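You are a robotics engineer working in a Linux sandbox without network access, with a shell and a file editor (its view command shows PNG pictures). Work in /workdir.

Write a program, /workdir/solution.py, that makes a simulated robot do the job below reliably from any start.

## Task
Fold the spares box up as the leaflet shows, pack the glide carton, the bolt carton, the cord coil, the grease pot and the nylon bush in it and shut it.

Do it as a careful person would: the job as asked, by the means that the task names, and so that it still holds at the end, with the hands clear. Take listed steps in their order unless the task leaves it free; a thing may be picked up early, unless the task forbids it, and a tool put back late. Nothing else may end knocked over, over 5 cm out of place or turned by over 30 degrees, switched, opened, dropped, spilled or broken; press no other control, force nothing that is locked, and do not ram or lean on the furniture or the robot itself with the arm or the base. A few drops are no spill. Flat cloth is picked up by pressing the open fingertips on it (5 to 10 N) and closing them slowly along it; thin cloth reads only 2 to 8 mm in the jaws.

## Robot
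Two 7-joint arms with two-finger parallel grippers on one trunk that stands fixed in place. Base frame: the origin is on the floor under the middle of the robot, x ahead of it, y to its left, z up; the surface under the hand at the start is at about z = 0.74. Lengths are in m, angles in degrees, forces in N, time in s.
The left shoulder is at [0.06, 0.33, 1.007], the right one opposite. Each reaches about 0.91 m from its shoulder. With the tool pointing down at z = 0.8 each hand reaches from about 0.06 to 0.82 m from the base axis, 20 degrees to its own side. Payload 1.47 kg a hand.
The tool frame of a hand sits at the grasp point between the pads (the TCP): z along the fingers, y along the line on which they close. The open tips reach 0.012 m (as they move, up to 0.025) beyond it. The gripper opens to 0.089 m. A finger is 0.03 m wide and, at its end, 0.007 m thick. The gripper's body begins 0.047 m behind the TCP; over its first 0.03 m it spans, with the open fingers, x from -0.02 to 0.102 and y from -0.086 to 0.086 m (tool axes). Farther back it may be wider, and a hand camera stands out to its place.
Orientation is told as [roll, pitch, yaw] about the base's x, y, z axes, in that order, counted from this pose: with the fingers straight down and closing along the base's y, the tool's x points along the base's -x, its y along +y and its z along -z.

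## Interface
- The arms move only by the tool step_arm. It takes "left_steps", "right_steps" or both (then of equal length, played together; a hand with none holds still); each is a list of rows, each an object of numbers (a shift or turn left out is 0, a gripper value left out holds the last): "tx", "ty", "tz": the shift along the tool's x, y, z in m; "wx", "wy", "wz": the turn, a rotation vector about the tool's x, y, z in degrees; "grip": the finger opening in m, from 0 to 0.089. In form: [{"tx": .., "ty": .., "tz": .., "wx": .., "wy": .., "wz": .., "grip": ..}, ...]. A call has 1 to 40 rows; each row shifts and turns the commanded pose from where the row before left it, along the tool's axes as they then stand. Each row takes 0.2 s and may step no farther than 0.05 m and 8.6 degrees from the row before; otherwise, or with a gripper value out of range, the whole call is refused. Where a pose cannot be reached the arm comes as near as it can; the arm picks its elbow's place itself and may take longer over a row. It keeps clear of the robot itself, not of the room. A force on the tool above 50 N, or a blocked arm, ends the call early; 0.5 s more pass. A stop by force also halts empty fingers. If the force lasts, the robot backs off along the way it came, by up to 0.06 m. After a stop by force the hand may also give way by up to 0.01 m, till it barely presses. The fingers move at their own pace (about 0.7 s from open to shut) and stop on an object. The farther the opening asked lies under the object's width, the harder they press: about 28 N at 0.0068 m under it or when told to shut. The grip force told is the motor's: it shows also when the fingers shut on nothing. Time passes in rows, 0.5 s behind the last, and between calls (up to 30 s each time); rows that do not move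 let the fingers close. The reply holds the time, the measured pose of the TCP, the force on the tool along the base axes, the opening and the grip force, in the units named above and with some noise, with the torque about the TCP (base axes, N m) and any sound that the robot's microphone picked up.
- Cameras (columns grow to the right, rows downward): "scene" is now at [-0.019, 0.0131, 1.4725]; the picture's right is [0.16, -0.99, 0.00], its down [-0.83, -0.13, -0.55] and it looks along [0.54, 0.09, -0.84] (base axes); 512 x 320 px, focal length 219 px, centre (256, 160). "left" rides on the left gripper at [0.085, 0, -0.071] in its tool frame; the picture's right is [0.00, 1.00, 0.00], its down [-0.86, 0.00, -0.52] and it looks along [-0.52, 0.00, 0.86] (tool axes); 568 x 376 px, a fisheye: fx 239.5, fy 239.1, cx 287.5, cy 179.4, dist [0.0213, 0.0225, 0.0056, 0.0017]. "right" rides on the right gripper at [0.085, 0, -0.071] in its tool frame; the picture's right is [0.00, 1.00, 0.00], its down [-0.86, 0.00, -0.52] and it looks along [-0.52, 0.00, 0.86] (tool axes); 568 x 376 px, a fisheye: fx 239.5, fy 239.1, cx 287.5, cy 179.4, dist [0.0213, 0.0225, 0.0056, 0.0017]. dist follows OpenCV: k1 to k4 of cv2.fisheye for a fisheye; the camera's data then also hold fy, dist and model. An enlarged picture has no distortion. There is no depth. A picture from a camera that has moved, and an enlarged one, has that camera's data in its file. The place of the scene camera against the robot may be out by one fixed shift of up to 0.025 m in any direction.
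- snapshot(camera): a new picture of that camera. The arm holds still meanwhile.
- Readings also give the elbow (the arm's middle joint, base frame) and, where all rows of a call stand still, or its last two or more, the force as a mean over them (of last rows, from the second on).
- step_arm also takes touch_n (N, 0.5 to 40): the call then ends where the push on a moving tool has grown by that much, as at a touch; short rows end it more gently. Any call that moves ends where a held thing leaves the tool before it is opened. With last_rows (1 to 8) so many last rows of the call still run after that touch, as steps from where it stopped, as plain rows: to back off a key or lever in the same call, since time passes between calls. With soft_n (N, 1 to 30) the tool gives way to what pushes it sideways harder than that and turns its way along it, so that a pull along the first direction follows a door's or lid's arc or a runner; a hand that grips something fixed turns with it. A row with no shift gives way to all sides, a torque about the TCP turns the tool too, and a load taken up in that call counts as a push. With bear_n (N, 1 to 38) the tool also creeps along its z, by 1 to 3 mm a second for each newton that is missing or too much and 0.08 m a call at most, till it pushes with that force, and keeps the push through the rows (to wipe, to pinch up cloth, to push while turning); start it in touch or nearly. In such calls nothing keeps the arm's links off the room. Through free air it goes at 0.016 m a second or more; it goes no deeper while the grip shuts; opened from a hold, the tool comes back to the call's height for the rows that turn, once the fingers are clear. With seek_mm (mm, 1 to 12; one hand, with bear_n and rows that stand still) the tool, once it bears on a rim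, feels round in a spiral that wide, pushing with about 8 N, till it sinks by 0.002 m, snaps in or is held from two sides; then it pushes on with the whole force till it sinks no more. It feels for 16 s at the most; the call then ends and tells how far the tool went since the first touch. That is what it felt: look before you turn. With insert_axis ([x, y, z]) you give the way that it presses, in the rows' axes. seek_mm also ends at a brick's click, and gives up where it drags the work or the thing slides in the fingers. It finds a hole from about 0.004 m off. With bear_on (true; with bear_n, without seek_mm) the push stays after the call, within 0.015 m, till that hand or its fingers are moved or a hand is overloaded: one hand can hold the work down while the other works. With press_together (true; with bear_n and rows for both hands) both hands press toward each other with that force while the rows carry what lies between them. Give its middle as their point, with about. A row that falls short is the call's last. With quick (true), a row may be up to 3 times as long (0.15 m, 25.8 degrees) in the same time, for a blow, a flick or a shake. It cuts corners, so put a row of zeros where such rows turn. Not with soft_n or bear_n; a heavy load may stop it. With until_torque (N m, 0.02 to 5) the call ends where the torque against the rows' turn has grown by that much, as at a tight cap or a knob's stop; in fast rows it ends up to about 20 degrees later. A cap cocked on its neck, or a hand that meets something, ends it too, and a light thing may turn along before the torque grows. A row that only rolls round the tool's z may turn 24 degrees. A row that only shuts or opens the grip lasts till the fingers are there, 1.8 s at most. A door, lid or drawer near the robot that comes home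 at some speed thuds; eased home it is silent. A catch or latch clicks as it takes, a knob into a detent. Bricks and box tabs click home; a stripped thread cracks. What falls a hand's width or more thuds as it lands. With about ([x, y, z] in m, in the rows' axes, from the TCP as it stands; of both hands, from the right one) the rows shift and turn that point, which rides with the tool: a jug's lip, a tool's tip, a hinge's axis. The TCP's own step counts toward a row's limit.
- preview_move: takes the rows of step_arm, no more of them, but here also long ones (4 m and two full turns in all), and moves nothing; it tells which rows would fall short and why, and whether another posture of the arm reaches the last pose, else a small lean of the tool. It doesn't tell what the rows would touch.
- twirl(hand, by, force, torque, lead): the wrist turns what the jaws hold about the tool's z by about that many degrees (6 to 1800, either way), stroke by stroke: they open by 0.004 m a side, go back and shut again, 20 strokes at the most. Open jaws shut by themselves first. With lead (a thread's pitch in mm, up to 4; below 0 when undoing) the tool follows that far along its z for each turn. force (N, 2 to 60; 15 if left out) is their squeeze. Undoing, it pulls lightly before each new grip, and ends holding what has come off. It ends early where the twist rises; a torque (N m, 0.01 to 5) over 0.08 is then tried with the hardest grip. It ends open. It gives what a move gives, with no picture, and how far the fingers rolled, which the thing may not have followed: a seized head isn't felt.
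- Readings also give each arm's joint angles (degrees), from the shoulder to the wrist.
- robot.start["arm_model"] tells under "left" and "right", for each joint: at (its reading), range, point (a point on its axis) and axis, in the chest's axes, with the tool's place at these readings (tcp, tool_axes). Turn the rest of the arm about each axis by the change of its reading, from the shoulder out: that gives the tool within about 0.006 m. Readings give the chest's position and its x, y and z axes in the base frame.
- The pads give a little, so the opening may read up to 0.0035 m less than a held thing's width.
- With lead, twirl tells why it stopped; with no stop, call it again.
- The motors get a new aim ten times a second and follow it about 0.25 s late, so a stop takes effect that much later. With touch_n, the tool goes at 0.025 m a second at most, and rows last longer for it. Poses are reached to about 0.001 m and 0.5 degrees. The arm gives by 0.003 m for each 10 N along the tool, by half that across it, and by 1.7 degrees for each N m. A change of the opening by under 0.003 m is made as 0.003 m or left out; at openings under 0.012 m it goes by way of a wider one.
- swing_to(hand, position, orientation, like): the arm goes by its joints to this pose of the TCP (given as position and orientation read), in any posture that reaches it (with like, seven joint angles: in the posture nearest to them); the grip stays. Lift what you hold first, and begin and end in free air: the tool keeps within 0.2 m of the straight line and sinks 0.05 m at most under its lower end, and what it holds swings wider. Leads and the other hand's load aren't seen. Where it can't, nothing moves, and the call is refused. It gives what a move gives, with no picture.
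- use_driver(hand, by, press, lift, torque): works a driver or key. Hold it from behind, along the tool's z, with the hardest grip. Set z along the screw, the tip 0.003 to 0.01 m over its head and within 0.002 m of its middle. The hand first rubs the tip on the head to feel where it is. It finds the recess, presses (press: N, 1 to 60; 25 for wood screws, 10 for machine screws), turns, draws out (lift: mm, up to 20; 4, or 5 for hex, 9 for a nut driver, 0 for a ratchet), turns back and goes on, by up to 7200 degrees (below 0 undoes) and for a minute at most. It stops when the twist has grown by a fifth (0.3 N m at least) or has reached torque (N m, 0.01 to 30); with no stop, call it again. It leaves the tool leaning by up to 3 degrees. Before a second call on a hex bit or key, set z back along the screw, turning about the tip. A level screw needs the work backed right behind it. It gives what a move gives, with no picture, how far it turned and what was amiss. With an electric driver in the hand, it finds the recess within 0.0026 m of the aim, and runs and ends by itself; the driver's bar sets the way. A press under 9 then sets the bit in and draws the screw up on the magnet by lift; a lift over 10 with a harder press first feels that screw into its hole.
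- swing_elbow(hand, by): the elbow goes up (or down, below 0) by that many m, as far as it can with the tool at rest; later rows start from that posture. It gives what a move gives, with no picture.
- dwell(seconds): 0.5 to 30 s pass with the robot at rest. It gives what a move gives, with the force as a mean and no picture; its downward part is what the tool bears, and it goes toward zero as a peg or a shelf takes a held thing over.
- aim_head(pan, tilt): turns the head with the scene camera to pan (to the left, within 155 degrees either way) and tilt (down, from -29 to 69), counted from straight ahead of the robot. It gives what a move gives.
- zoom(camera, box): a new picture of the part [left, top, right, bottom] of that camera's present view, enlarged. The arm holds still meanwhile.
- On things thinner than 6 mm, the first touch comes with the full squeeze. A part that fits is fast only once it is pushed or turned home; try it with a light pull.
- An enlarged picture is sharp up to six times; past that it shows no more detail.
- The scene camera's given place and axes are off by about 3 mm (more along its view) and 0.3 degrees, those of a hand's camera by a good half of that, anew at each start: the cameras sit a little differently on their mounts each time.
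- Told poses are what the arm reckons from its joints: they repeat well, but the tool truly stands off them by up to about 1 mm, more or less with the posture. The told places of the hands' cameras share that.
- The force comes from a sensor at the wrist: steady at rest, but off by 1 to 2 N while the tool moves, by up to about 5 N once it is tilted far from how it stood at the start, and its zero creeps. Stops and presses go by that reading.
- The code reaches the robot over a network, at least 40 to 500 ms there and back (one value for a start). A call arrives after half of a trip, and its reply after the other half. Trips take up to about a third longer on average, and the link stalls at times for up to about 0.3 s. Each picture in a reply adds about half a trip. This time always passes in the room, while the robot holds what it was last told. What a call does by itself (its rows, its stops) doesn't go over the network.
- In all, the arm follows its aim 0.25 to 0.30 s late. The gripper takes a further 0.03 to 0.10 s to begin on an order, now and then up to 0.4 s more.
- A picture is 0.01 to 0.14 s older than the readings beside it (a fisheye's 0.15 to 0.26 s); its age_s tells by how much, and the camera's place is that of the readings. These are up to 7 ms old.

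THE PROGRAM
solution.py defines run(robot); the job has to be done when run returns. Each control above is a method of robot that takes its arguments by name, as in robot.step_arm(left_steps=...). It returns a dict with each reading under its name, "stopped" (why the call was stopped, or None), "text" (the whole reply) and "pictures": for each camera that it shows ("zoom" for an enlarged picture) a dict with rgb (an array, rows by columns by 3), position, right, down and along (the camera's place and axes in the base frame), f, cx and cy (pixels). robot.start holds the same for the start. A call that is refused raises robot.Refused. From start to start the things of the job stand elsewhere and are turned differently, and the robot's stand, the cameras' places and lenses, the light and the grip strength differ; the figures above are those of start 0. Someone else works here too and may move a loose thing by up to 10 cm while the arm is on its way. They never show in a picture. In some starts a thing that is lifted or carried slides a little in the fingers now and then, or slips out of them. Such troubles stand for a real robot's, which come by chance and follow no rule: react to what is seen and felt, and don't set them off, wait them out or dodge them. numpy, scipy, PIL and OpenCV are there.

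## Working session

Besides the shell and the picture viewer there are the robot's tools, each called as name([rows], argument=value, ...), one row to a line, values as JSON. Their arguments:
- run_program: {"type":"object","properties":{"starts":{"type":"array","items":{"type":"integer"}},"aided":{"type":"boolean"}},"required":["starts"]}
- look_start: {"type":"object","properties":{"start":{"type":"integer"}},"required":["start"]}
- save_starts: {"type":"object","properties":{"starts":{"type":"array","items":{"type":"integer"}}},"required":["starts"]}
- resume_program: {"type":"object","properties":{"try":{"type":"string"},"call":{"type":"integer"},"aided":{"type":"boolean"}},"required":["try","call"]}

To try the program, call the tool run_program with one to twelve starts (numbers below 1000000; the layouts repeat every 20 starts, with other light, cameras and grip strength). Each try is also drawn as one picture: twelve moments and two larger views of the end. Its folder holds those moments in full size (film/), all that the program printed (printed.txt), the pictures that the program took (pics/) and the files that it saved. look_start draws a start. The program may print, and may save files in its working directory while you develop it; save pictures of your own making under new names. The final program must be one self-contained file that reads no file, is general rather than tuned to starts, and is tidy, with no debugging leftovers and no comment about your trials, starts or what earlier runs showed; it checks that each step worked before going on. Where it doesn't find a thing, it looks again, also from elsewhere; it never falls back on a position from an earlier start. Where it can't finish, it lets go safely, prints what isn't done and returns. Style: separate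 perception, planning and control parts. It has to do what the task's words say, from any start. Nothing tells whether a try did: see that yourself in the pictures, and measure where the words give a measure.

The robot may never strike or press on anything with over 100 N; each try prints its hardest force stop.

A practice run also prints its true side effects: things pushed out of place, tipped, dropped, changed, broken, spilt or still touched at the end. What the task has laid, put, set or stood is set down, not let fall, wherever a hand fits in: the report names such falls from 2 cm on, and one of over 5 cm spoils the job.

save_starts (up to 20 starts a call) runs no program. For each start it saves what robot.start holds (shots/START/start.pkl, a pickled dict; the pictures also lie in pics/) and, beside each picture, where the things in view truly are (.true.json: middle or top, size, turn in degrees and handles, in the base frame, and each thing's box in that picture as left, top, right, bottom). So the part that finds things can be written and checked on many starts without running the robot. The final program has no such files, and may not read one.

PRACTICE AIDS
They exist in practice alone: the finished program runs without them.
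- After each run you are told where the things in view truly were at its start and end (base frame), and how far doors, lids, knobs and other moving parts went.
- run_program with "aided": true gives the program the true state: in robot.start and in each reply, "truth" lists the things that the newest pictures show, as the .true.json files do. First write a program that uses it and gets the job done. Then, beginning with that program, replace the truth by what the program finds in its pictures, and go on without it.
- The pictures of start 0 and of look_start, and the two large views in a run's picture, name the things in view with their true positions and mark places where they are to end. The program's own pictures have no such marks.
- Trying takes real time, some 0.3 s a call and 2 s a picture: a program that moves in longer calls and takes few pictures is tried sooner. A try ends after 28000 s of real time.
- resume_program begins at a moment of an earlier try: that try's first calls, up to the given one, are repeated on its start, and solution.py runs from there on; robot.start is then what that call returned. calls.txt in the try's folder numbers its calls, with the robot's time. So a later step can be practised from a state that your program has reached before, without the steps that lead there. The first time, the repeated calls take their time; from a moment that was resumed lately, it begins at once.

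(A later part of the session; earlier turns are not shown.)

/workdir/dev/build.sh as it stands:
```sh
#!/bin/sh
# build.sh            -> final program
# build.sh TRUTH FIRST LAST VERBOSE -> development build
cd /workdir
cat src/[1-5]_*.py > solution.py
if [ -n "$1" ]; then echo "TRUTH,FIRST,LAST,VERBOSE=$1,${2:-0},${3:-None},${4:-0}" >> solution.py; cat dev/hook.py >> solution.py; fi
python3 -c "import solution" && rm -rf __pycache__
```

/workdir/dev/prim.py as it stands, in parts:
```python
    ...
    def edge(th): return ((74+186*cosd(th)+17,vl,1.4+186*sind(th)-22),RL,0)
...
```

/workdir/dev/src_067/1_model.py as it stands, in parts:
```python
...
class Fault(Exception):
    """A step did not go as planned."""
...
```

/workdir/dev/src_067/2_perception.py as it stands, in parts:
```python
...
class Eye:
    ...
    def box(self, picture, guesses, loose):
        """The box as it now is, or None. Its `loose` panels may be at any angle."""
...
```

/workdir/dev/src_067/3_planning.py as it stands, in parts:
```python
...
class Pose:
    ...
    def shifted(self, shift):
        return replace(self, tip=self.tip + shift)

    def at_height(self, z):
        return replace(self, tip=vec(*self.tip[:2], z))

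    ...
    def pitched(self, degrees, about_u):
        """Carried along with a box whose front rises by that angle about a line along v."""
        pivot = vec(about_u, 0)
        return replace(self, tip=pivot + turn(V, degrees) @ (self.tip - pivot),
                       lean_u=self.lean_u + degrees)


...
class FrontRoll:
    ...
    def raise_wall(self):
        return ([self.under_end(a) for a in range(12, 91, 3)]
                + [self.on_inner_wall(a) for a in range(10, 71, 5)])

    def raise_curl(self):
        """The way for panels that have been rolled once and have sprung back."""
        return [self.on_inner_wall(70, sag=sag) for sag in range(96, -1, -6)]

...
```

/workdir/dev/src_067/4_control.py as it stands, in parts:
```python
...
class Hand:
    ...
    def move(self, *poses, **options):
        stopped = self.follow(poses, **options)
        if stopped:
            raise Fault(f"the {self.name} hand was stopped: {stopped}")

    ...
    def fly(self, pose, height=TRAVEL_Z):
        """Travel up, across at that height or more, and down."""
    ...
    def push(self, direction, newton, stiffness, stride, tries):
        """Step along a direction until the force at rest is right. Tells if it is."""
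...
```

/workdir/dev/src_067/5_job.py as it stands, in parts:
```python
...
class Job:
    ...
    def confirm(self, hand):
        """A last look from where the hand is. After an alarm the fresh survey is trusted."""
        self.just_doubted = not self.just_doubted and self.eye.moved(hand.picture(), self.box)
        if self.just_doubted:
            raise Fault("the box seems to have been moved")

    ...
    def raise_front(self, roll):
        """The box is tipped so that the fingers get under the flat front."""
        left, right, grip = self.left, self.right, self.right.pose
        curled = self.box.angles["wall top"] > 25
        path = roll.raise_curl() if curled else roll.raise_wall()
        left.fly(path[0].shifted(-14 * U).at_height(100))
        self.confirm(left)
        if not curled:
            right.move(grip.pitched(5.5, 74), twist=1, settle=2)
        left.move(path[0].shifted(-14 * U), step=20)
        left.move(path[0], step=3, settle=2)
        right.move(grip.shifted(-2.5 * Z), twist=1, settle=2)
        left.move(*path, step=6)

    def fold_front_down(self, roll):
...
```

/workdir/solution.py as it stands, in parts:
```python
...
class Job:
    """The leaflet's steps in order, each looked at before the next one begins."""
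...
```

resume_program(try="067_start412", call=145, aided=true)

```text
start 412: the program ran to its end; ended at 441 s after 13 calls; force stops 0; side effects: spares box inner is still touched; spares box right side is still touched; picture: runs/071_start412/film.png
truly, at the start (base frame, m): spares box middle [0.454, 0.195, 0.741], turned -91.0 degrees; glide carton middle [0.504, -0.051, 0.759], turned -92.0 degrees; spares box inside top [0.455, 0.195, 0.743], turned -91.0 degrees; bolt carton middle [0.501, -0.144, 0.759], turned -92.0 degrees; cord coil middle [0.588, -0.099, 0.758], turned -92.0 degrees; grease pot middle [0.419, -0.048, 0.759], turned -92.0 degrees; nylon bush middle [0.416, -0.138, 0.759], turned -92.0 degrees; spares board middle [0.503, -0.096, 0.744], turned -92.0 degrees; spares box right side middle [0.452, 0.085, 0.741], turned to 0.0 degrees (shut 90.0, open 0.0); spares box front wall middle [0.355, 0.197, 0.741], turned to -0.0 degrees (shut 90.0, open 0.0); spares box right front ear middle [0.352, 0.086, 0.741], turned to -0.0 degrees (shut 90.0, open 0.0); spares box back wall middle [0.552, 0.194, 0.741], turned to -0.0 degrees (shut 90.0, open 0.0); spares box wall top middle [0.328, 0.197, 0.741], turned to -0.0 degrees (shut 90.0, open 0.0); spares box right back ear middle [0.55, 0.084, 0.741], turned to 0.0 degrees (shut 90.0, open 0.0); spares box inner wall middle [0.301, 0.197, 0.741], turned to -0.0 degrees (shut 90.0, open 0.0); spares box left side middle [0.455, 0.306, 0.741], turned to 0.0 degrees (shut 90.0, open 0.0)
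truly, at the end (base frame, m): spares box middle [0.503, 0.185, 0.741], turned -91.0 degrees; glide carton middle [0.504, -0.051, 0.759], turned -92.0 degrees; spares box inside top [0.505, 0.185, 0.743], turned -91.0 degrees; bolt carton middle [0.501, -0.144, 0.759], turned -92.0 degrees; cord coil middle [0.588, -0.099, 0.758], turned -92.0 degrees; grease pot middle [0.419, -0.048, 0.759], turned -92.0 degrees; nylon bush middle [0.416, -0.138, 0.759], turned -92.0 degrees; spares box inner wall middle [0.459, 0.185, 0.8], turned to 12.5 degrees (shut 90.0, open 0.0); spares box right back ear middle [0.569, 0.124, 0.765], turned to 100.0 degrees (shut 90.0, open 0.0); spares box wall top middle [0.434, 0.185, 0.791], turned to 59.0 degrees (shut 90.0, open 0.0); spares box right side middle [0.502, 0.098, 0.766], turned to 89.9 degrees (shut 90.0, open 0.0); spares box front wall middle [0.43, 0.186, 0.766], turned to 91.4 degrees (shut 90.0, open 0.0); spares box left front ear middle [0.44, 0.247, 0.769], turned to 101.9 degrees (shut 90.0, open 0.0); spares box right front ear middle [0.443, 0.126, 0.766], turned to 113.1 degrees (shut 90.0, open 0.0); spares box left side middle [0.505, 0.274, 0.765], turned to 82.5 degrees (shut 90.0, open 0.0); spares box back wall middle [0.602, 0.183, 0.741], turned to 0.0 degrees (shut 90.0, open 0.0)
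truly, parts that move: spares box right side turns from 90 (shut) to 0 (open) degrees: 0 at the start, 0 to 130.5 on the way, 89.9 at the end; spares box front wall turns from 90 (shut) to 0 (open) degrees: -0 at the start, -0 to 91.4 on the way, 91.4 at the end; spares box right front ear turns from 90 (shut) to 0 (open) degrees: -0 at the start, -0 to 159.5 on the way, 113.1 at the end; spares box back wall turns from 90 (shut) to 0 (open) degrees: -0 at the start, -0 to 5.2 on the way, 0 at the end; spares box wall top turns from 90 (shut) to 0 (open) degrees: -0 at the start, -0 to 59 on the way, 59 at the end; spares box right back ear turns from 90 (shut) to 0 (open) degrees: 0 at the start, 0 to 169.8 on the way, 100 at the end; spares box inner wall turns from 90 (shut) to 0 (open) degrees: -0 at the start, -0 to 12.7 on the way, 12.5 at the end; spares box left side turns from 90 (shut) to 0 (open) degrees: 0 at the start, 0 to 132.4 on the way, 82.5 at the end
start L[-194.1   19.7  101.2] F[ 0.2 -1.1  0.2] w0.0/23N R[ 42.1 -88.1  14.4] F[-0.5 -0.8  3.6] w2.9/24N tilt 0 [0.501, 0.184, 0.741] [0.372, 0.184, 0.742] 0.0 -0.0 -0.0
pitched L[-194.    19.6  101.2] F[-0.2 -1.   0.1] w0.0/23N R[ 43.7 -87.2  17.3] F[0.6 0.2 1.4] w2.9/25N tilt 5 [0.501, 0.184, 0.748] [0.373, 0.184, 0.76] 0.0 -0.0 -0.0
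under L[-180.3   20.6    2.8] F[-2.9  0.3  0.8] w0.0/22N R[ 45.2 -88.2  17.6] F[ 2.8 -0.8  0.7] w3.1/25N tilt 5 [0.503, 0.184, 0.748] [0.375, 0.184, 0.759] 0.0 -0.0 -0.0
pushed L[-180.3   20.6    2.8] F[-2.9  0.3  0.8] w0.0/22N R[ 45.2 -88.2  17.6] F[ 2.8 -0.8  0.7] w3.1/25N tilt 5 [0.503, 0.184, 0.748] [0.375, 0.184, 0.759] 0.0 -0.0 -0.0
down L[-180.    19.9    3.1] F[-2.1  0.  -0.3] w0.0/22N R[ 43.5 -88.3  14.5] F[ 2.7 -1.6  4.6] w3.1/25N tilt 0 [0.503, 0.184, 0.742] [0.374, 0.184, 0.75] 8.1 4.3 3.6
raise L[-165.7   20.4   35. ] F[-4.6  1.   0.7] w0.0/22N R[ 43.7 -88.2  14.5] F[ 3.1 -1.2  4. ] w3.1/25N tilt 0 [0.503, 0.184, 0.741] [0.379, 0.185, 0.763] 21.7 11.1 9.9
raised L[-40.4  20.2  61.3] F[-4.7  0.6  4.5] w0.0/22N R[ 43.6 -87.9  14.5] F[ 3.5 -0.9  4.3] w3.1/25N tilt 0 [0.503, 0.185, 0.741] [0.436, 0.185, 0.793] 91.4 58.9 12.6
```

```bash
cd /workdir && python3 - <<'E'
import sys; sys.path.insert(0,'dev'); from ed import sub
sub(5,'''        """The box is tipped so that the fingers get under the flat front."""
        left, right, grip = self.left, self.right, self.right.pose
        curled = self.box.angles["wall top"] > 25
        path = roll.raise_curl() if curled else roll.raise_wall()
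        left.fly(path[0].shifted(-14 * U).at_height(100))
        self.confirm(left)
        if not curled:
            right.move(grip.pitched(5.5, 74), twist=1, settle=2)
        left.move(path[0].shifted(-14 * U), step=20)
        left.move(path[0], step=3, settle=2)
        right.move(grip.shifted(-2.5 * Z), twist=1, settle=2)
        left.move(*path, step=6)
''','''        """A flat front is tipped off the table with the box, and caught by its cut edge."""
        left, right, grip = self.left, self.right, self.right.pose
        flat = self.box.angles["wall top"] < 25
        first, *path = roll.raise_wall() if flat else roll.raise_curl()
        left.fly(first.shifted(-14 * U).at_height(100))
        self.confirm(left)
        if flat:
            right.move(grip.pitched(5.5, 74), twist=1, settle=2)
        left.move(first.shifted(-14 * U), step=20)
        left.move(first, step=3, settle=2)
        if flat:
            left.push(U, 3, stiffness=1.5, stride=2, tries=3)
        right.move(grip.shifted(-2.5 * Z), twist=1, settle=2)
        left.move(*path, step=6, settle=2)
        if flat and left.force @ Z < 2:
            raise Fault("the front has not come up with the fingers")
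''')
E
sed -n 330,460p src/3_planning.py; awk '$4=="snapshot"{printf "%s ",$1}' runs/067_start412/calls.txt; echo; tail -32 runs/067_start412/calls.txt | tr '\n' ';'
```

```text
def corner_holder():
    """On the front right corner, leaning out of the lid's way."""
    return Pose(vec(-74, -70, 51), 0, -25, -25)


def before_flap(u, z):
    """Shut fingers whose side meets the flap's edge at that place."""
    return Pose(vec(u - FINGER_HALF_WIDTH, 0, z + 2.4), 0, lean_v=-24)


GRIP_HEIGHT = 9
# How far a spare can sag in the fingers and still be held.
SAG = SPARE_HEIGHT - GRIP_HEIGHT
# How far above its grip the open hand takes a last look at a spare.
LAST_LOOK = SAG + 8
# Heights of the fingertips: a held spare passes just over the others, or over a wall.
OVER_SPARES = BOARD + SPARE_HEIGHT + GRIP_HEIGHT + SAG + 2
OVER_WALL = WALL_HEIGHT + GRIP_HEIGHT + SAG + 2
# Between them, the right hand's looks at these places cover all that it reaches.
LOOKOUTS = (Frame(480, -100), Frame(420, 120), Frame(640, -150), Frame(460, -320))


def lookout_pose(place, frame):
    """The camera looks down on that place from beyond it."""
    return Pose(frame.to_local(place.to_base(vec(40, 0, 200))), -180, gap=80)


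def slot_yaw(spare):
    """Round spares go in gripped along u, cartons along v: there the fingers have room."""
    return -90 if spare.round else -180


def slot_pose(spare):
    return Pose(vec(*spare.slot, CARD + GRIP_HEIGHT), slot_yaw(spare))


def finger_room(pose, spare, seen, frame):
    """How far fingers that are open round a spare stay from the walls and the other spares."""
    points = np.concatenate([rim(134, 172, False)] + [
        sighting.in_frame(frame, other.outline)
        for other, sighting in seen.items() if other.name != spare.name])
    across, along, _ = np.abs((points - pose.tip) @ pose.axes).T
    return np.maximum(across - FINGER_HALF_WIDTH, along - pose.gap / 2 - FINGER_BACK).min()


def pick_pose(spare, seen, frame):
    """Open fingers round a spare; a round one is taken where its neighbours leave room."""
    def merit(pose):
        room = finger_room(pose, spare, seen, frame)
        return min(room, 12) - 0.02 * abs(pose.yaw - slot_yaw(spare))

    lengthwise = -135 + wrap(seen[spare].frame.heading - frame.heading + 45, 180)
    tip = seen[spare].in_frame(frame, GRIP_HEIGHT * Z)
    return max((Pose(tip, yaw, gap=spare.length + 14)
                for yaw in (range(-180, 0, 15) if spare.round else [lengthwise])), key=merit)


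def hemmed_in(spare, seen, frame):
    return finger_room(pick_pose(spare, seen, frame), spare, seen, frame) < 0


def stowed(spare, seen, box):
    """Whether a spare is in its slot, or elsewhere in the box where no finger gets at it."""
    offset = seen[spare].in_frame(box.frame, np.zeros(3))[:2] - spare.slot
    return (np.linalg.norm(offset) < 10
            or box.holds(seen[spare].frame) and hemmed_in(spare, seen, box.frame))


def way_clear(spare, seen, frame):
    """The lengthwise shift that makes room at the ends of a carton."""
    pick = pick_pose(spare, seen, frame)
    return max((side * 28 * pick.axes[:, 1] for side in (LEFT, RIGHT)),
               key=lambda shift: finger_room(pick.shifted(shift), spare, seen, frame))


def carry_path(start, end):
    """A low way for a held spare, rising only where it is near the box's right wall."""
    def gate(pose, z):
        return replace(end, tip=vec(pose.tip[0], -130, z))

    path = [start.at_height(OVER_SPARES if start.tip[1] < -130 else OVER_WALL)]
    if start.tip[1] < -130 < end.tip[1]:
        path += [gate(end, OVER_SPARES), gate(end, OVER_WALL)]
    return [pose.opened(start.gap) for pose in path + [end.at_height(path[-1].tip[2])]]


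4 6 8 10 12 15 17 31 48 55 65 84 93 109 121 137 145 179 184 196 198 202 215 232 245 264 276 296 298 303 306 308 310 312 317 324 326 328 330 335 342 344 346 348 353 360 363 365 367 372 379 381 383 385 390 397 406 422 
392 1005.9 s step_arm;393 1008.4 s step_arm;394 1009.9 s step_arm;395 1012.1 s step_arm;396 1013.8 s step_arm;397 1014.0 s snapshot;398 1017.7 s step_arm;399 1024.2 s step_arm;400 1026.6 s step_arm;401 1029.3 s step_arm;402 1030.6 s step_arm;403 1032.0 s step_arm;404 1033.3 s step_arm;405 1034.6 s step_arm;406 1034.8 s snapshot;407 1042.1 s step_arm;408 1044.8 s step_arm;409 1048.2 s step_arm;410 1049.9 s step_arm;411 1052.2 s step_arm;412 1053.8 s step_arm;413 1057.7 s step_arm;414 1061.0 s step_arm;415 1063.0 s step_arm;416 1065.5 s step_arm;417 1068.3 s step_arm;418 1069.6 s step_arm;419 1075.7 s step_arm;420 1079.1 s swing_to;421 1083.2 s step_arm;422 1083.4 s snapshot;423 1089.9 s step_arm;
```

```bash
cd /workdir && cat > dev/shuttest.sh <<'X'
sh dev/build.sh 0 13 None 2 && cat >> solution.py <<E

$1
_bf=before_flap; _tl=Job.tuck_lid; N=[0]
def before_flap(u,z):
    p=_bf(u,z)
    return p.shifted(OFF) if N[0]==1 else p
def tuck(self):
    N[0]+=1; _tl(self)
Job.tuck_lid=tuck
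E
X
sh dev/shuttest.sh "OFF=vec(-45,0,0)"
```

```text
(no output)
```

resume_program(try="067_start412", call=397, aided=true)

```text
start 412: the program ran to its end; ended at 1277 s after 99 calls; force stops 0; side effects: none; picture: runs/072_start412/film.png
truly, at the start (base frame, m): spares box middle [0.454, 0.195, 0.741], turned -91.0 degrees; glide carton middle [0.504, -0.051, 0.759], turned -92.0 degrees; spares box inside top [0.455, 0.195, 0.743], turned -91.0 degrees; bolt carton middle [0.501, -0.144, 0.759], turned -92.0 degrees; cord coil middle [0.588, -0.099, 0.758], turned -92.0 degrees; grease pot middle [0.419, -0.048, 0.759], turned -92.0 degrees; nylon bush middle [0.416, -0.138, 0.759], turned -92.0 degrees; spares board middle [0.503, -0.096, 0.744], turned -92.0 degrees; spares box right side middle [0.452, 0.085, 0.741], turned to 0.0 degrees (shut 90.0, open 0.0); spares box front wall middle [0.355, 0.197, 0.741], turned to -0.0 degrees (shut 90.0, open 0.0); spares box right front ear middle [0.352, 0.086, 0.741], turned to -0.0 degrees (shut 90.0, open 0.0); spares box back wall middle [0.552, 0.194, 0.741], turned to -0.0 degrees (shut 90.0, open 0.0); spares box wall top middle [0.328, 0.197, 0.741], turned to -0.0 degrees (shut 90.0, open 0.0); spares box right back ear middle [0.55, 0.084, 0.741], turned to 0.0 degrees (shut 90.0, open 0.0); spares box inner wall middle [0.301, 0.197, 0.741], turned to -0.0 degrees (shut 90.0, open 0.0); spares box left side middle [0.455, 0.306, 0.741], turned to 0.0 degrees (shut 90.0, open 0.0)
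truly, at the end (base frame, m): spares box middle [0.329, 0.155, 0.741], turned -37.0 degrees; glide carton middle [0.281, 0.159, 0.753], turned -38.0 degrees; spares box inside top [0.33, 0.157, 0.743], turned -37.0 degrees; bolt carton middle [0.336, 0.102, 0.753], turned -54.0 degrees; cord coil middle [0.35, 0.181, 0.752], turned -42.0 degrees; grease pot middle [0.305, 0.216, 0.753], turned -40.0 degrees; nylon bush middle [0.376, 0.113, 0.753], turned -53.0 degrees; spares box lid flap middle [0.382, 0.226, 0.932], turned to -31.5 degrees (shut 90.0, open 0.0); spares box lid middle [0.385, 0.23, 0.846], turned to 51.4 degrees (shut 90.0, open 0.0); spares box left lid wing middle [0.308, 0.265, 0.845], turned to 89.5 degrees (shut 90.0, open 0.0); spares box right lid wing middle [0.44, 0.166, 0.845], turned to 89.0 degrees (shut 90.0, open 0.0); spares box wall top middle [0.286, 0.099, 0.79], turned to 89.2 degrees (shut 90.0, open 0.0); spares box front wall middle [0.284, 0.096, 0.766], turned to 89.4 degrees (shut 90.0, open 0.0); spares box inner wall middle [0.288, 0.102, 0.766], turned to 89.9 degrees (shut 90.0, open 0.0); spares box back wall middle [0.383, 0.227, 0.76], turned to 48.7 degrees (shut 90.0, open 0.0); spares box left back ear middle [0.323, 0.247, 0.765], turned to 91.9 degrees (shut 90.0, open 0.0)
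truly, parts that move: spares box right side turns from 90 (shut) to 0 (open) degrees: 0 at the start, 0 to 91.6 on the way, 91.3 at the end; spares box front wall turns from 90 (shut) to 0 (open) degrees: -0 at the start, -0 to 91.4 on the way, 89.4 at the end; spares box right front ear turns from 90 (shut) to 0 (open) degrees: -0 at the start, -0 to 112.1 on the way, 89.6 at the end; spares box back wall turns from 90 (shut) to 0 (open) degrees: -0 at the start, -1.1 to 90.7 on the way, 48.7 at the end; spares box wall top turns from 90 (shut) to 0 (open) degrees: -0 at the start, -0 to 97.2 on the way, 89.2 at the end; spares box right back ear turns from 90 (shut) to 0 (open) degrees: 0 at the start, 0 to 100.1 on the way, 91.1 at the end; spares box inner wall turns from 90 (shut) to 0 (open) degrees: -0 at the start, -0 to 107.8 on the way, 89.9 at the end; spares box left side turns from 90 (shut) to 0 (open) degrees: 0 at the start, 0 to 91.5 on the way, 90 at the end
[shut the lid] Trying again: the left hand has missed the wall.
[shut the lid] Stopped: still not done after 4 tries.
[shut the lid] Not done: shut the lid.
[shut the lid] robot time 1277.0 calls 99 pics 10 real 509
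```

```bash
cd /workdir && cut -c1-170 runs/072_start412/log.txt
```

```text
* shut the lid
    mv 5 R[-73.7 -70.   62.5] F[ 0.1 -0.2 -0.1] w0.0/22N
    mv 7 R[-73.5 -69.5  51.8] F[-1.3 -2.4  7.1] w0.0/22N
    mv 8 R[-73.4 -69.5  51.5] F[-1.4 -2.1 11.7] w0.0/23N
    mv 9 R[-72.6 -69.4  50.9] F[-2.  -4.3 17.5] w0.0/22N
    mv 10 R[-72.6 -69.3  51. ] F[-1.8 -4.  17.5] w0.0/23N
    mv 11 R[-73.1 -69.2  50.9] F[-1.4 -2.5 18.5] w0.0/22N
    mv 12 R[-72.8 -69.2  50.9] F[-2.  -1.8 19.6] w0.0/23N
    mv 14 L[ 89.7   0.2 165.5] F[0.3 0.1 0.3] w0.0/23N
    mv 15 L[ 15.2   0.4 125.8] F[ 1.1 -0.3  1.4] w0.0/23N
    mv 16 L[28.2  0.9 81.5] F[0.4 0.2 1.7] w0.0/23N
    mv 17 R[-78.7 -74.8  50. ] F[-0.3  1.3  1.7] w0.0/22N
    mv 19 R[-150.4    0.    68.8] F[-0.  -0.3  0.1] w0.0/22N
    mv 20 R[-120.4   -0.3   57. ] F[-0.  -0.2 -0.2] w0.0/23N
    mv 21 L[21.3  0.1 65.6] F[1.  0.3 1.1] w0.0/23N
    mv 22 R[-145.9   -0.3   58.1] F[ 0.1 -0.1  0. ] w0.0/23N
    mv 23 L[20.   0.4 56.4] F[0.1 0.2 7.1] w0.0/23N
    mv 24 L[19.6  0.8 84. ] F[ 0.1 -0.1  1. ] w0.0/22N
    mv 25 R[-155.8  -59.8  118.3] F[-0.4  0.2 -0.2] w0.0/23N
  swing right [38.400000000000006, 0, 0, 110, 0, 70, 42.1] [35.0, -5.0, 0.9, 121.3, -0.2, 63.4, 35.8]
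  [29 1086s] (417.6,180.9,0.5) LS89 RS91 LFE90 RFE90 LBE95 RBE99 FW89 WT90 IW90 BW94 RW94 ag0.83
     truth (419.0,180.8,0.6) LS89 RS91 LFE90 RFE90 LBE91 RBE98 FW89 WT90 IW90 BW86 LID48 LW96 RW94 FL57
    mv 32 R[-74.1 -69.2  63.1] F[ 0.1 -0.2  0.1] w0.0/23N
    mv 34 R[-73.5 -69.4  50.9] F[-1.9 -2.2  7.4] w0.0/23N
    mv 35 R[-73.4 -69.3  50.6] F[-2.1 -3.7 13. ] w0.0/23N
    mv 36 R[-72.9 -69.3  50.4] F[-1.8 -4.6 16.7] w0.0/22N
    mv 37 R[-72.9 -69.1  50.4] F[-1.8 -3.5 17.8] w0.0/22N
    mv 38 R[-73.4 -69.1  50.3] F[-1.3 -2.5 18.3] w0.0/22N
    mv 39 R[-73.4 -69.1  50.3] F[-1.2 -2.3 18.3] w0.0/23N
    mv 40 R[-73.4 -69.   50.3] F[-0.8 -1.3 19.4] w0.0/23N
    mv 42 L[ 92.9   0.6 165.7] F[ 0.3 -0.  -0.1] w0.0/23N
    mv 43 L[ 32.4   4.5 147.5] F[15.6  4.1 27.5] w0.0/22N
    mv 44 L[ 43.4   2.2 104.7] F[ 9.5  0.  34.1] w0.0/22N
    mv 45 R[-79.2 -74.7  49.2] F[-0.9  1.7  2.1] w0.0/22N
    mv 47 R[-105.8   -0.2   68.4] F[-0.3  0.5  0.4] w0.0/22N
    mv 48 R[-80.4  -0.   53.2] F[-5.4  0.5 -4. ] w0.0/22N
    mv 49 L[32.9  1.  86.3] F[ 4.1 -0.6 35. ] w0.0/22N
    mv 50 R[-108.5   -0.3   56.4] F[-9.4 -1.7  0. ] w0.0/22N
    mv 51 L[22.2  0.3 64.7] F[-3.5  1.5 21.1] w0.0/23N
    mv 52 L[19.7 -0.1 84.8] F[-0.  -0.2  0.6] w0.0/23N
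    mv 53 R[-110.7  -60.4  118.1] F[-0.3  0.5  0.1] w0.0/23N
  swing right [38.400000000000006, 0, 0, 110, 0, 70, 41.4] [35.6, -4.9, 0.5, 120.9, -0.1, 64.0, 35.5]
  [57 1157s] (417.2,193.7,7.3) LS89 RS91 LFE90 RFE90 LBE95 RBE99 FW89 WT90 IW90 BW91 RW94 ag0.81
     truth (418.5,193.3,7.5) LS92 RS92 LFE90 RFE90 LBE90 RBE96 FW89 WT89 IW90 BW85 LID48 LW94 RW91 FL4
    mv 59 L[ 0.6 88.4 24.5] F[0.9 0.1 2.2] w39.5/0N
    mv 60 L[ 0.4 86.1 24.2] F[-0.1  1.2  3.5] w3.1/24N
    mv 61 L[ 0.9 86.1 24.3] F[0.1 0.8 3.1] w3.1/24N
  slid L[ 0.9 86.1 24.3] F[0.1 0.8 3.1] w3.1/24N
    mv 62 L[ 0.9 86.3 23.9] F[-0.1  1.2  0.8] w23.9/0N
  grip (24,) L[ 0.9 86.3 23.9] F[-0.1  1.2  0.8] w23.9/0N
  [64 1178s] (419.9,184.2,0.1) LS89 RS91 LFE90 RFE90 LBE95 RBE99 FW89 WT90 IW90 BW91 RW94 ag0.62
     truth (422.0,184.5,0.0) LS89 RS92 LFE90 RFE90 LBE90 RBE90 FW89 WT89 IW90 BW48 LID48 LW96 RW90 FL4
    mv 67 R[-73.5 -70.   64. ] F[-0.1  0.1  0.2] w0.0/23N
    mv 69 R[-74.5 -69.6  50.5] F[-0.8 -2.3  6.8] w0.0/23N
    mv 70 R[-73.4 -69.5  50.2] F[-1.2 -4.3 12.6] w0.0/22N
    mv 71 R[-73.2 -69.4  50. ] F[-2.  -3.9 15.2] w0.0/23N
    mv 72 R[-73.1 -69.3  50. ] F[-1.7 -2.7 17.5] w0.0/23N
    mv 73 R[-73.1 -69.3  49.9] F[-2.2 -3.6 19.3] w0.0/23N
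    mv 75 L[ 89.5  -0.2 165.7] F[ 0.1 -0.   0. ] w0.0/23N
    mv 76 L[ 32.3   5.9 148.1] F[15.6  6.3 29.1] w0.0/22N
    mv 77 L[ 48.7   4.1 110.7] F[14.9  2.1 41.8] w0.0/22N
    mv 78 R[-78.6 -74.5  49.5] F[0.1 0.4 2.3] w0.0/23N
    mv 80 R[-106.6   -0.    69.6] F[-2.3 -0.6  1.8] w0.0/23N
    mv 81 R[-76.8   0.   56.4] F[-4.3 -0.3 -0.3] w0.0/23N
    mv 82 L[22.8  0.1 68.7] F[ 1.4 -0.1  7.1] w0.0/23N
    mv 83 R[-100.8   -0.    58.7] F[-0.  -0.1 -0.2] w0.0/23N
    mv 84 L[19.6 -0.2 54.8] F[ 0.3 -0.2  2.9] w0.0/23N
    mv 85 L[19.1  0.  84.9] F[-0.2  0.   0.2] w0.0/23N
    mv 86 R[-110.6  -59.8  118.8] F[ 0.1 -0.2 -0.3] w0.0/22N
  swing right [38.5, 0, 0, 110, 0, 70, 41.8] [35.6, -4.5, 0.6, 120.7, 0.1, 63.9, 36.2]
  [90 1245s] (397.0,205.0,18.2) LS90 RS90 LFE90 RFE90 LBE90 RBE90 FW90 WT90 IW90 BW50 LID55 LW90 RW90 FL90 ag0.75
     truth (399.7,204.8,18.5) LS89 RS92 LFE90 RFE90 LBE89 RBE90 FW89 WT89 IW90 BW51 LID53 LW88 RW90 FL-33
    mv 92 L[ 0.3 88.8 24.2] F[-0.1 -0.3 -0.7] w39.5/0N
    mv 93 L[-0.2 86.8 23.6] F[-0.8 -0.8 -1.1] w0.0/22N
Trying again: the left hand has missed the wall.
  [97 1265s] (324.0,172.5,-37.0) LS90 RS90 LFE90 RFE90 LBE90 RBE90 FW90 WT90 IW90 BW42 LID61 LW90 RW90 FL90 ag0.69
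     truth (328.9,155.0,53.1) LS90 RS91 LFE90 RFE90 LBE92 RBE91 FW89 WT89 IW90 BW49 LID51 LW90 RW89 FL-32
Stopped: still not done after 4 tries.
Not done: shut the lid.
robot time 1277.0 calls 99 pics 10 real 509
```

View /workdir/runs/072_start412/film.png

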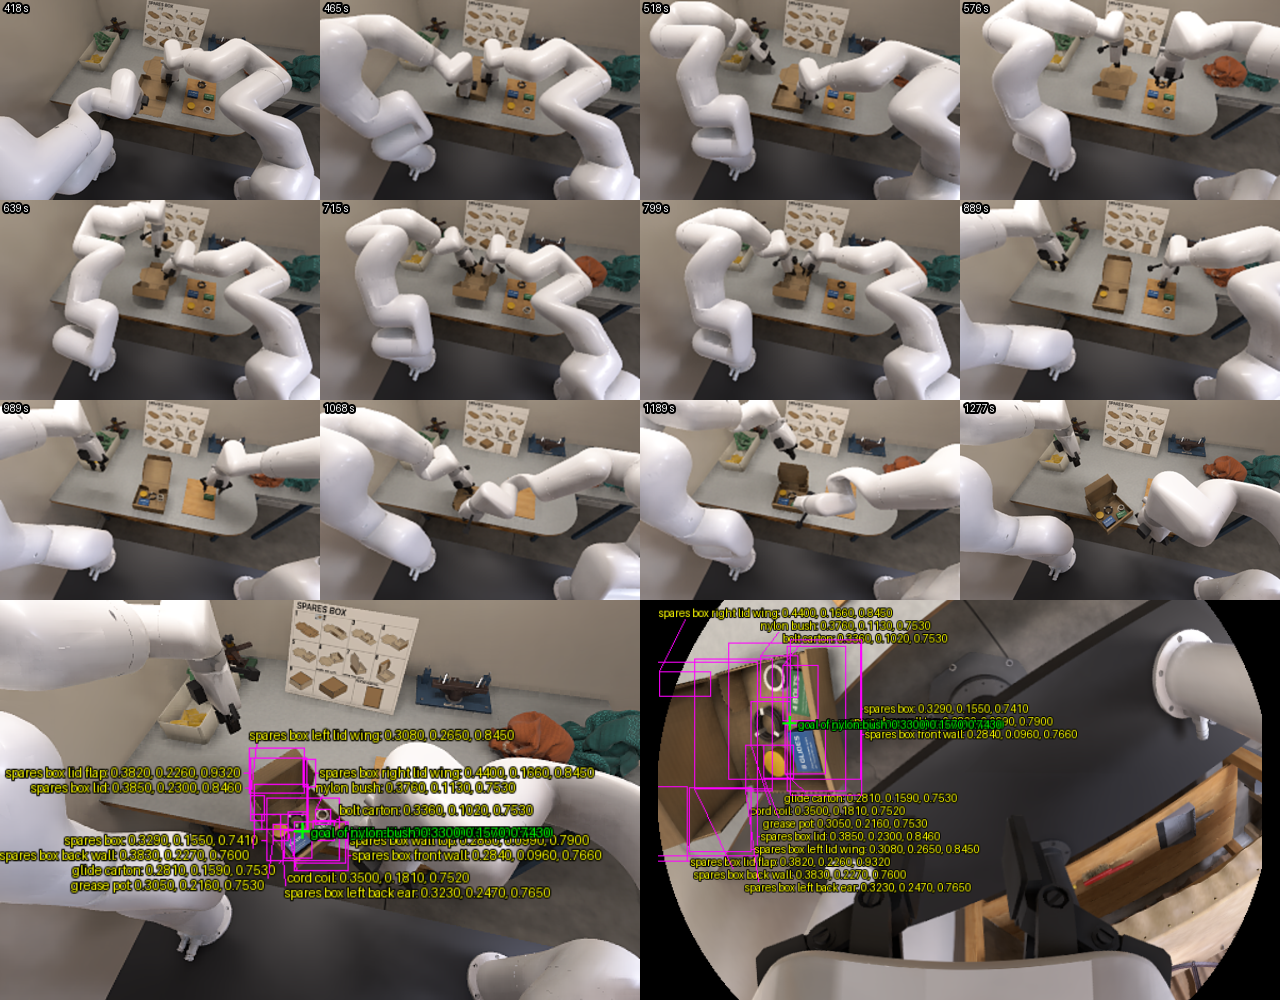

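```bash
cd /workdir && sed -n '/^class Eye/,$p' src/2_perception.py; grep -n "^def \|^class " src/2_perception.py
```

```text
class Eye:
    """Finds the box and the spares in pictures, and knows how the cameras are mounted."""

    def __init__(self):
        self.mounts = {}

    def view(self, picture):
        return View(picture, self.mounts.get(picture["camera"], np.zeros(6)))

    def search(self, picture, guess):
        """Roughly where the box is, at any heading."""
        return search_box(self.view(picture), guess, range(-180, 180, 5))

    def calibrate(self, pictures, box, play):
        """Learn a camera's mount from several views of the blank. Tells if they agree."""
        box, mount = fit_box([View(picture) for picture in pictures], box, play=play,
                             calibrate=True)
        if min(agreement(View(picture, mount), box) for picture in pictures) < 0.5:
            return False
        self.mounts[pictures[0]["camera"]] = mount
        return True

    def box(self, picture, guesses, loose):
        """The box as it now is, or None. Its `loose` panels may be at any angle."""
        view = self.view(picture)
        found = []
        for search in (False, True):
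            for box in guesses:
                if search:
                    box = search_box(view, box, range(-45, 46, 5))
                box, _ = fit_box([view], box, skip=[k for n in loose for k in swung_by(box, n)])
                for name in loose:
                    box = box.folded({name: scan_angle(view, box, name)})
                box, _ = fit_box([view], box, loose)
                found.append((agreement(view, box), box))
            score, box = max(found, key=lambda entry: entry[0])
            if score > 0.72:
                break
        return box if score > 0.5 else None

    def moved(self, picture, box):
        """Whether some other place of the box explains the picture clearly better."""
        view = self.view(picture)
        starts = (box, search_box(view, box, range(-45, 46, 5)))
        best = {True: agreement(view, box), False: 0.0}
        for fitted, _ in (fit_box([view], start) for start in starts):
            stayed = fitted.frame.near(box.frame, 10, 4)
            best[stayed] = max(best[stayed], agreement(view, fitted))
        return best[False] > best[True] + 0.2

    def spare(self, spare, picture, centre, reach, box):
        """A spare within reach of centre, or None."""
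        view = self.view(picture)
        rough, _ = search_spare(view, spare, centre, reach, BOARD / 2)
        base = support(view, spare, rough.frame, box)
        sighting, score = search_spare(view, spare, rough.frame, 10, base)
        sighting, share = fit_spare(view, spare, sighting)
        return sighting if score * share > 0.14 and share > 0.35 else None

    def spare_again(self, spare, picture, last):
        """A spare that is still where it was last seen, or None."""
        sighting, share = fit_spare(self.view(picture), spare, last)
        return sighting if share > 0.3 and sighting.frame.near(last.frame, 6, 8) else None


8:class View:
65:def warmth(view, colours):
70:def edge_points(spacing=4):
87:def place(box, owners, points):
102:def projected_edges(view, box):
112:def covered(view, under, over):
125:def silhouette(view, box):
144:def steepest(slopes, allowed, offsets):
153:def card_edges(view, pixels, normals, reach):
167:def agreement(view, box):
173:def fit_outline(prior, spread, outlines, reaches):
199:def fit_box(views, box, loose=(), skip=(), play=15, calibrate=False):
226:def swung_by(box, name):
238:def brownness(view, pixels):
243:def scan_angle(view, box, name):
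262:def table_grid(centre, cell, half, z=0.0):
269:def search_box(view, box, turns):
286:def likeness(spare, view, colours):
300:def search_spare(view, spare, centre, reach, base):
325:def edge_field(view, centre, half, z):
336:def fit_spare(view, spare, sighting):
360:def support(view, spare, frame, box):
368:class Eye:
```

```bash
cd /workdir && sed -n 60,230p src/1_model.py; ls runs/072_start412/pics | tail -22 | tr '\n' ' '
```

```text
class Frame:
    """A place and a heading on the table, in the base frame."""

    x: float
    y: float
    heading: float = 0.0

    @property
    def axes(self):
        return turn(Z, self.heading)

    def to_base(self, points):
        return vec(self.x, self.y, TABLE_Z) + np.asarray(points) @ self.axes.T

    def to_local(self, points):
        return (np.asarray(points) - vec(self.x, self.y, TABLE_Z)) @ self.axes

    def near(self, other, distance, angle):
        return (np.hypot(self.x - other.x, self.y - other.y) <= distance
                and abs(wrap(self.heading - other.heading)) <= angle)


WORKPLACE = Frame(500, 100)


@dataclass(frozen=True)
class Panel:
    """A panel of the flat blank: it rises about the hinge, its outline's first edge."""

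    parent: str
    out: np.ndarray
    outline: list

    @property
    def hinge(self):
        return vec(*self.outline[0], CARD / 2)

    @property
    def axis(self):
        return vec(self.out[1], -self.out[0])


def side_panel(side):
    return f"{SIDE_NAMES[side]} side"


def ear_panel(side, end):
    return f"{SIDE_NAMES[side]} {END_NAMES[end]} ear"


def wing_panel(side):
    return f"{SIDE_NAMES[side]} lid wing"


def blank_panels():
    """The panels of the blank by name, each after its parent."""
    def across(half):
        return [(half[0][0], -half[0][1])] + half + [(u, -v) for u, v in half[:0:-1]]

    panels = {
        "floor": Panel("", U, across([(-74, 86.5), (74, 86.5)])),
        "front wall": Panel("floor", -U, across([(-74, 88), (-122, 88)])),
        "wall top": Panel("front wall", -U, across([(-122, 88), (-129, 86)])),
        "inner wall": Panel("wall top", -U, across([(-129, 84), (-173.5, 81)])),
        "back wall": Panel("floor", U, across([(74, 87), (122, 87)])),
        "lid": Panel("back wall", U, across([(122, 82.5), (260, 82.5)])),
        "lid flap": Panel("lid", U, across([(260, 77), (300, 66)])),
    }
    for side in (LEFT, RIGHT):
        def mirrored(outline):
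            return [(u, side * v) for u, v in outline]

        wall = side_panel(side)
        panels[wall] = Panel("floor", side * V, mirrored(
            [(-71, 86.5), (71, 86.5), (71, 134), (-71, 134)]))
        panels[ear_panel(side, FRONT)] = Panel(wall, -U, mirrored(
            [(-71, 89.5), (-71, 132.5), (-109, 132.5), (-129.5, 122.5), (-129.5, 89.5)]))
        panels[ear_panel(side, BACK)] = Panel(wall, U, mirrored(
            [(71, 89.5), (71, 132.5), (107, 132.5), (126.5, 122.5), (126.5, 89.5)]))
        panels[wing_panel(side)] = Panel("lid", side * V, mirrored(
            [(127, 82), (253, 82), (238, 122.5), (171, 122.5), (152, 113), (137, 103),
             (130, 93)]))
    return panels


PANELS = blank_panels()
# These stand square once the tabs of the inner wall are home.
LOCKED_PANELS = ["front wall", "wall top", "inner wall", "left side", "right side",
                 "left front ear", "right front ear"]
# How the front rests when it is rolled over but not locked.
CURLED_FRONT = {"front wall": 45.0, "wall top": 52.0, "inner wall": 20.0}


@dataclass(frozen=True)
class Box:
    """Where the box is and how far each panel is folded.

    A reared box lies on its lid, with the tray standing off the table.
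    """

    frame: Frame
    angles: dict = field(default_factory=lambda: dict.fromkeys(PANELS, 0.0))
    reared: bool = False

    def folded(self, angles):
        return replace(self, angles={**self.angles, **angles})

    def holds(self, place):
        """Whether a place is over the box's floor."""
        u, v, _ = self.frame.to_local(place.to_base(np.zeros(3)))
        return abs(u) < 66 and abs(v) < 80


def rim(length, width, rounded):
    """Points round an ellipse or a rectangle about the origin."""
    angles = (np.arange(64) + 0.5) * 360 / 64
    rays = np.column_stack([cos(angles), sin(angles), 0 * angles])
    if not rounded:
        rays /= np.abs(rays).max(axis=1, keepdims=True)
    return rays * vec(length / 2, width / 2)


@dataclass(frozen=True)
class Spare:
    """A thing to pack. It is gripped end to end and set down at its slot.

    `edge` is the height of its outline as seen from above, `foot` the size of its foot
    against that outline, and `wall` the width of a ring.
    """

    name: str
    colour: str
    length: float
    width: float
    edge: float
    slot: tuple
    foot: float = 1.0
    wall: float = np.inf

    @property
    def round(self):
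        return self.length == self.width

    @property
    def outline(self):
        """Points round its footprint, in its own frame."""
        return rim(self.length, self.width, self.round)


SPARES = (
    Spare("grease pot", "yellow", 42, 42, edge=21, slot=(25, 51), foot=0.9),
    Spare("cord coil", "black", 52, 52, edge=15, slot=(25, 0), foot=0.86, wall=11),
    Spare("nylon bush", "white", 34, 34, edge=21, slot=(25, -51), foot=1.22, wall=5),
    Spare("glide carton", "blue", 60, 42, edge=20, slot=(-30, 37)),
    Spare("bolt carton", "green", 55, 34, edge=20, slot=(-30, -39)),
)
SPARE_HEIGHT = 21
BOARD = 9.0


@dataclass(frozen=True)
class Sighting:
    """Where a spare is: the frame's u runs along its length, base is its foot's height."""

    frame: Frame
    base: float

    def in_frame(self, frame, points):
        """Points of the spare, counted from the middle of its foot, in another frame."""
        return frame.to_local(self.frame.to_base(points + self.base * Z))

450_right.json 450_right.png 451_scene.json 451_scene.png 452_left.json 452_left.png 463_right.json 463_right.png 480_left.json 480_left.png 492_right.json 492_right.png 509_left.json 509_left.png 516_left.json 516_left.png 527_right.json 527_right.png 543_left.json 543_left.png 551_left.json 551_left.png 
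```

```bash
cd /workdir && sed -n 160,268p src/2_perception.py; python3 - <<'E'
from PIL import Image
fs=['480_left','492_right','509_left','516_left']
ims=[Image.open(f'/workdir/runs/072_start412/pics/{f}.png').convert('RGB') for f in fs]
W,H=ims[0].size
m=Image.new('RGB',(W*2,H*2))
for i,im in enumerate(ims): m.paste(im,((i%2)*W,(i//2)*H))
m.save('/workdir/dev/m.png')
E
```

```text
    rise = ndimage.gaussian_filter1d(blue, 1.2, order=1)[:, 6:-6]
    inner, outer = np.s_[:, :-12], np.s_[:, 12:]
    onto_table = ((warm[inner] - warm[outer] > 0.25) & (warm[outer] < 0.35)
                  & (blue[outer] > 1.2 * blue[inner]) & (rise > 0.03 * blue[outer]))
    return steepest(rise, onto_table, offsets[6:-6])


def agreement(view, box):
    """The share of the box's expected outline that the picture bears out."""
    _, _, pixels, normals = silhouette(view, box)
    return np.sum(np.abs(card_edges(view, pixels, normals, 4)) < 2) / max(len(pixels), 60)


def fit_outline(prior, spread, outlines, reaches):
    """Adjust values until a model's outline lies on the edges found near it.

    `outlines(values, reach)` gives, for each picture, a function from values to the
    outline's pixels, their normals, and how far off along those an edge was found.
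    `spread` is how far each value may be from its prior; 0 fixes it.
    """
    prior, spread = np.array(prior, float), np.array(spread, float)
    free, values = np.flatnonzero(spread), prior.copy()
    stiffness = np.diag(spread[free] ** -2)
    for reach in reaches:
        slopes, misses = [], []
        for pixels_at, normals, miss in outlines(values, reach):
            moved = [pixels_at(values + 0.01 * unit) for unit in np.eye(len(values))[free]]
            slope = np.sum((np.array(moved) - pixels_at(values)) * normals, axis=2).T / 0.01
            slopes.append(slope[np.isfinite(miss)])
            misses.append(miss[np.isfinite(miss)])
        slope, miss, step = np.concatenate(slopes), np.concatenate(misses), np.zeros(len(free))
        for _ in range(8):
            weight = 0.5 / (1 + ((miss - slope @ step) / (0.4 * reach)) ** 2) ** 2
            step = np.linalg.solve(slope.T * weight @ slope + stiffness,
                                   slope.T * weight @ miss + stiffness @ (prior - values)[free])
        values[free] += step
    return values


def fit_box(views, box, loose=(), skip=(), play=15, calibrate=False):
    """Fit the box's place, the angles of its loose panels, and the camera's mount.

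    The box may be off by `play`; panels in `skip` are left out of the outline.
    Gives the box and the mount.
    """
    def unpack(values):
        return replace(box, frame=Frame(*values[:3]), angles=dict(zip(PANELS, values[9:])))

    def outline(view, values, reach):
        def pixels_at(trial):
            return View(view.picture, trial[3:9]).project(place(unpack(trial), owners, points))

        view = View(view.picture, values[3:9])
        found = silhouette(view, unpack(values))
        owners, points, pixels, normals = (part[~np.isin(found[0], skip)] for part in found)
        return pixels_at, normals, card_edges(view, pixels, normals, reach)

    values = fit_outline(
        [*astuple(box.frame), *views[0].mount, *box.angles.values()],
        [play, play, play / 3, *np.repeat([2, 0.2], 3) * calibrate,
         *[3 * (name in loose) for name in PANELS]],
        lambda values, reach: [outline(view, values, reach) for view in views],
        reaches=(12, 8, 5, 3, 2, 2))
    return unpack(values), values[3:9]


def swung_by(box, name):
    """The indices of the panels that move when the named one is folded."""
    def lineage(parent):
        return [PANEL_NAMES.index(parent)] + [
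            index for child, panel in PANELS.items() if panel.parent == parent
            for index in lineage(child)]

    if box.reared and name == "back wall":
        return [index for index in range(len(PANELS)) if index not in lineage(name)]
    return lineage(name)


def brownness(view, pixels):
    """1 on card, -1 on the table and 0 outside the picture."""
    return np.clip((warmth(view, view.colours(pixels)) - 0.35) / 0.15, -1, 1) * view.shows(pixels)


def scan_angle(view, box, name):
    """The angle at which a panel covers brown card and its edges lie on sharp lines."""
    height, width = view.picture["rgb"].shape[:2]
    pixels = np.dstack(np.meshgrid(np.arange(0, width, 2), np.arange(0, height, 2)))
    brown = brownness(view, pixels)
    moving = np.isin(EDGE_OWNERS, swung_by(box, name))
    moving &= np.abs((EDGE_POINTS - PANELS[name].hinge) @ PANELS[name].out) > 15
    angles, scores = np.arange(0.0, 115, 1.5), []
    for angle in angles:
        under, over, normals = projected_edges(view, box.folded({name: angle}))
        score = 0.25 * np.sum(brown[covered(view, under, over)(pixels)])
        use = moving & view.shows(over) & view.shows(under)
        for face in (under, over) if use.any() else ():
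            sides = np.log(view.profiles(face[use], normals[use], np.array([-0.7, 0.7])) + 8)
            score += np.minimum(np.abs(sides[:, 1] - sides[:, 0]).max(axis=1), 0.4).sum()
        scores.append(score)
    return angles[np.argmax(ndimage.gaussian_filter1d(scores, 0.7))]


def table_grid(centre, cell, half, z=0.0):
    """A square of points around a frame's origin, as rows along y and columns along x."""
    steps = np.arange(-half, half + 1) * cell
    xs, ys = np.meshgrid(steps, steps)
    return np.dstack([centre.x + xs, centre.y + ys, np.full(xs.shape, TABLE_Z + z)])
```

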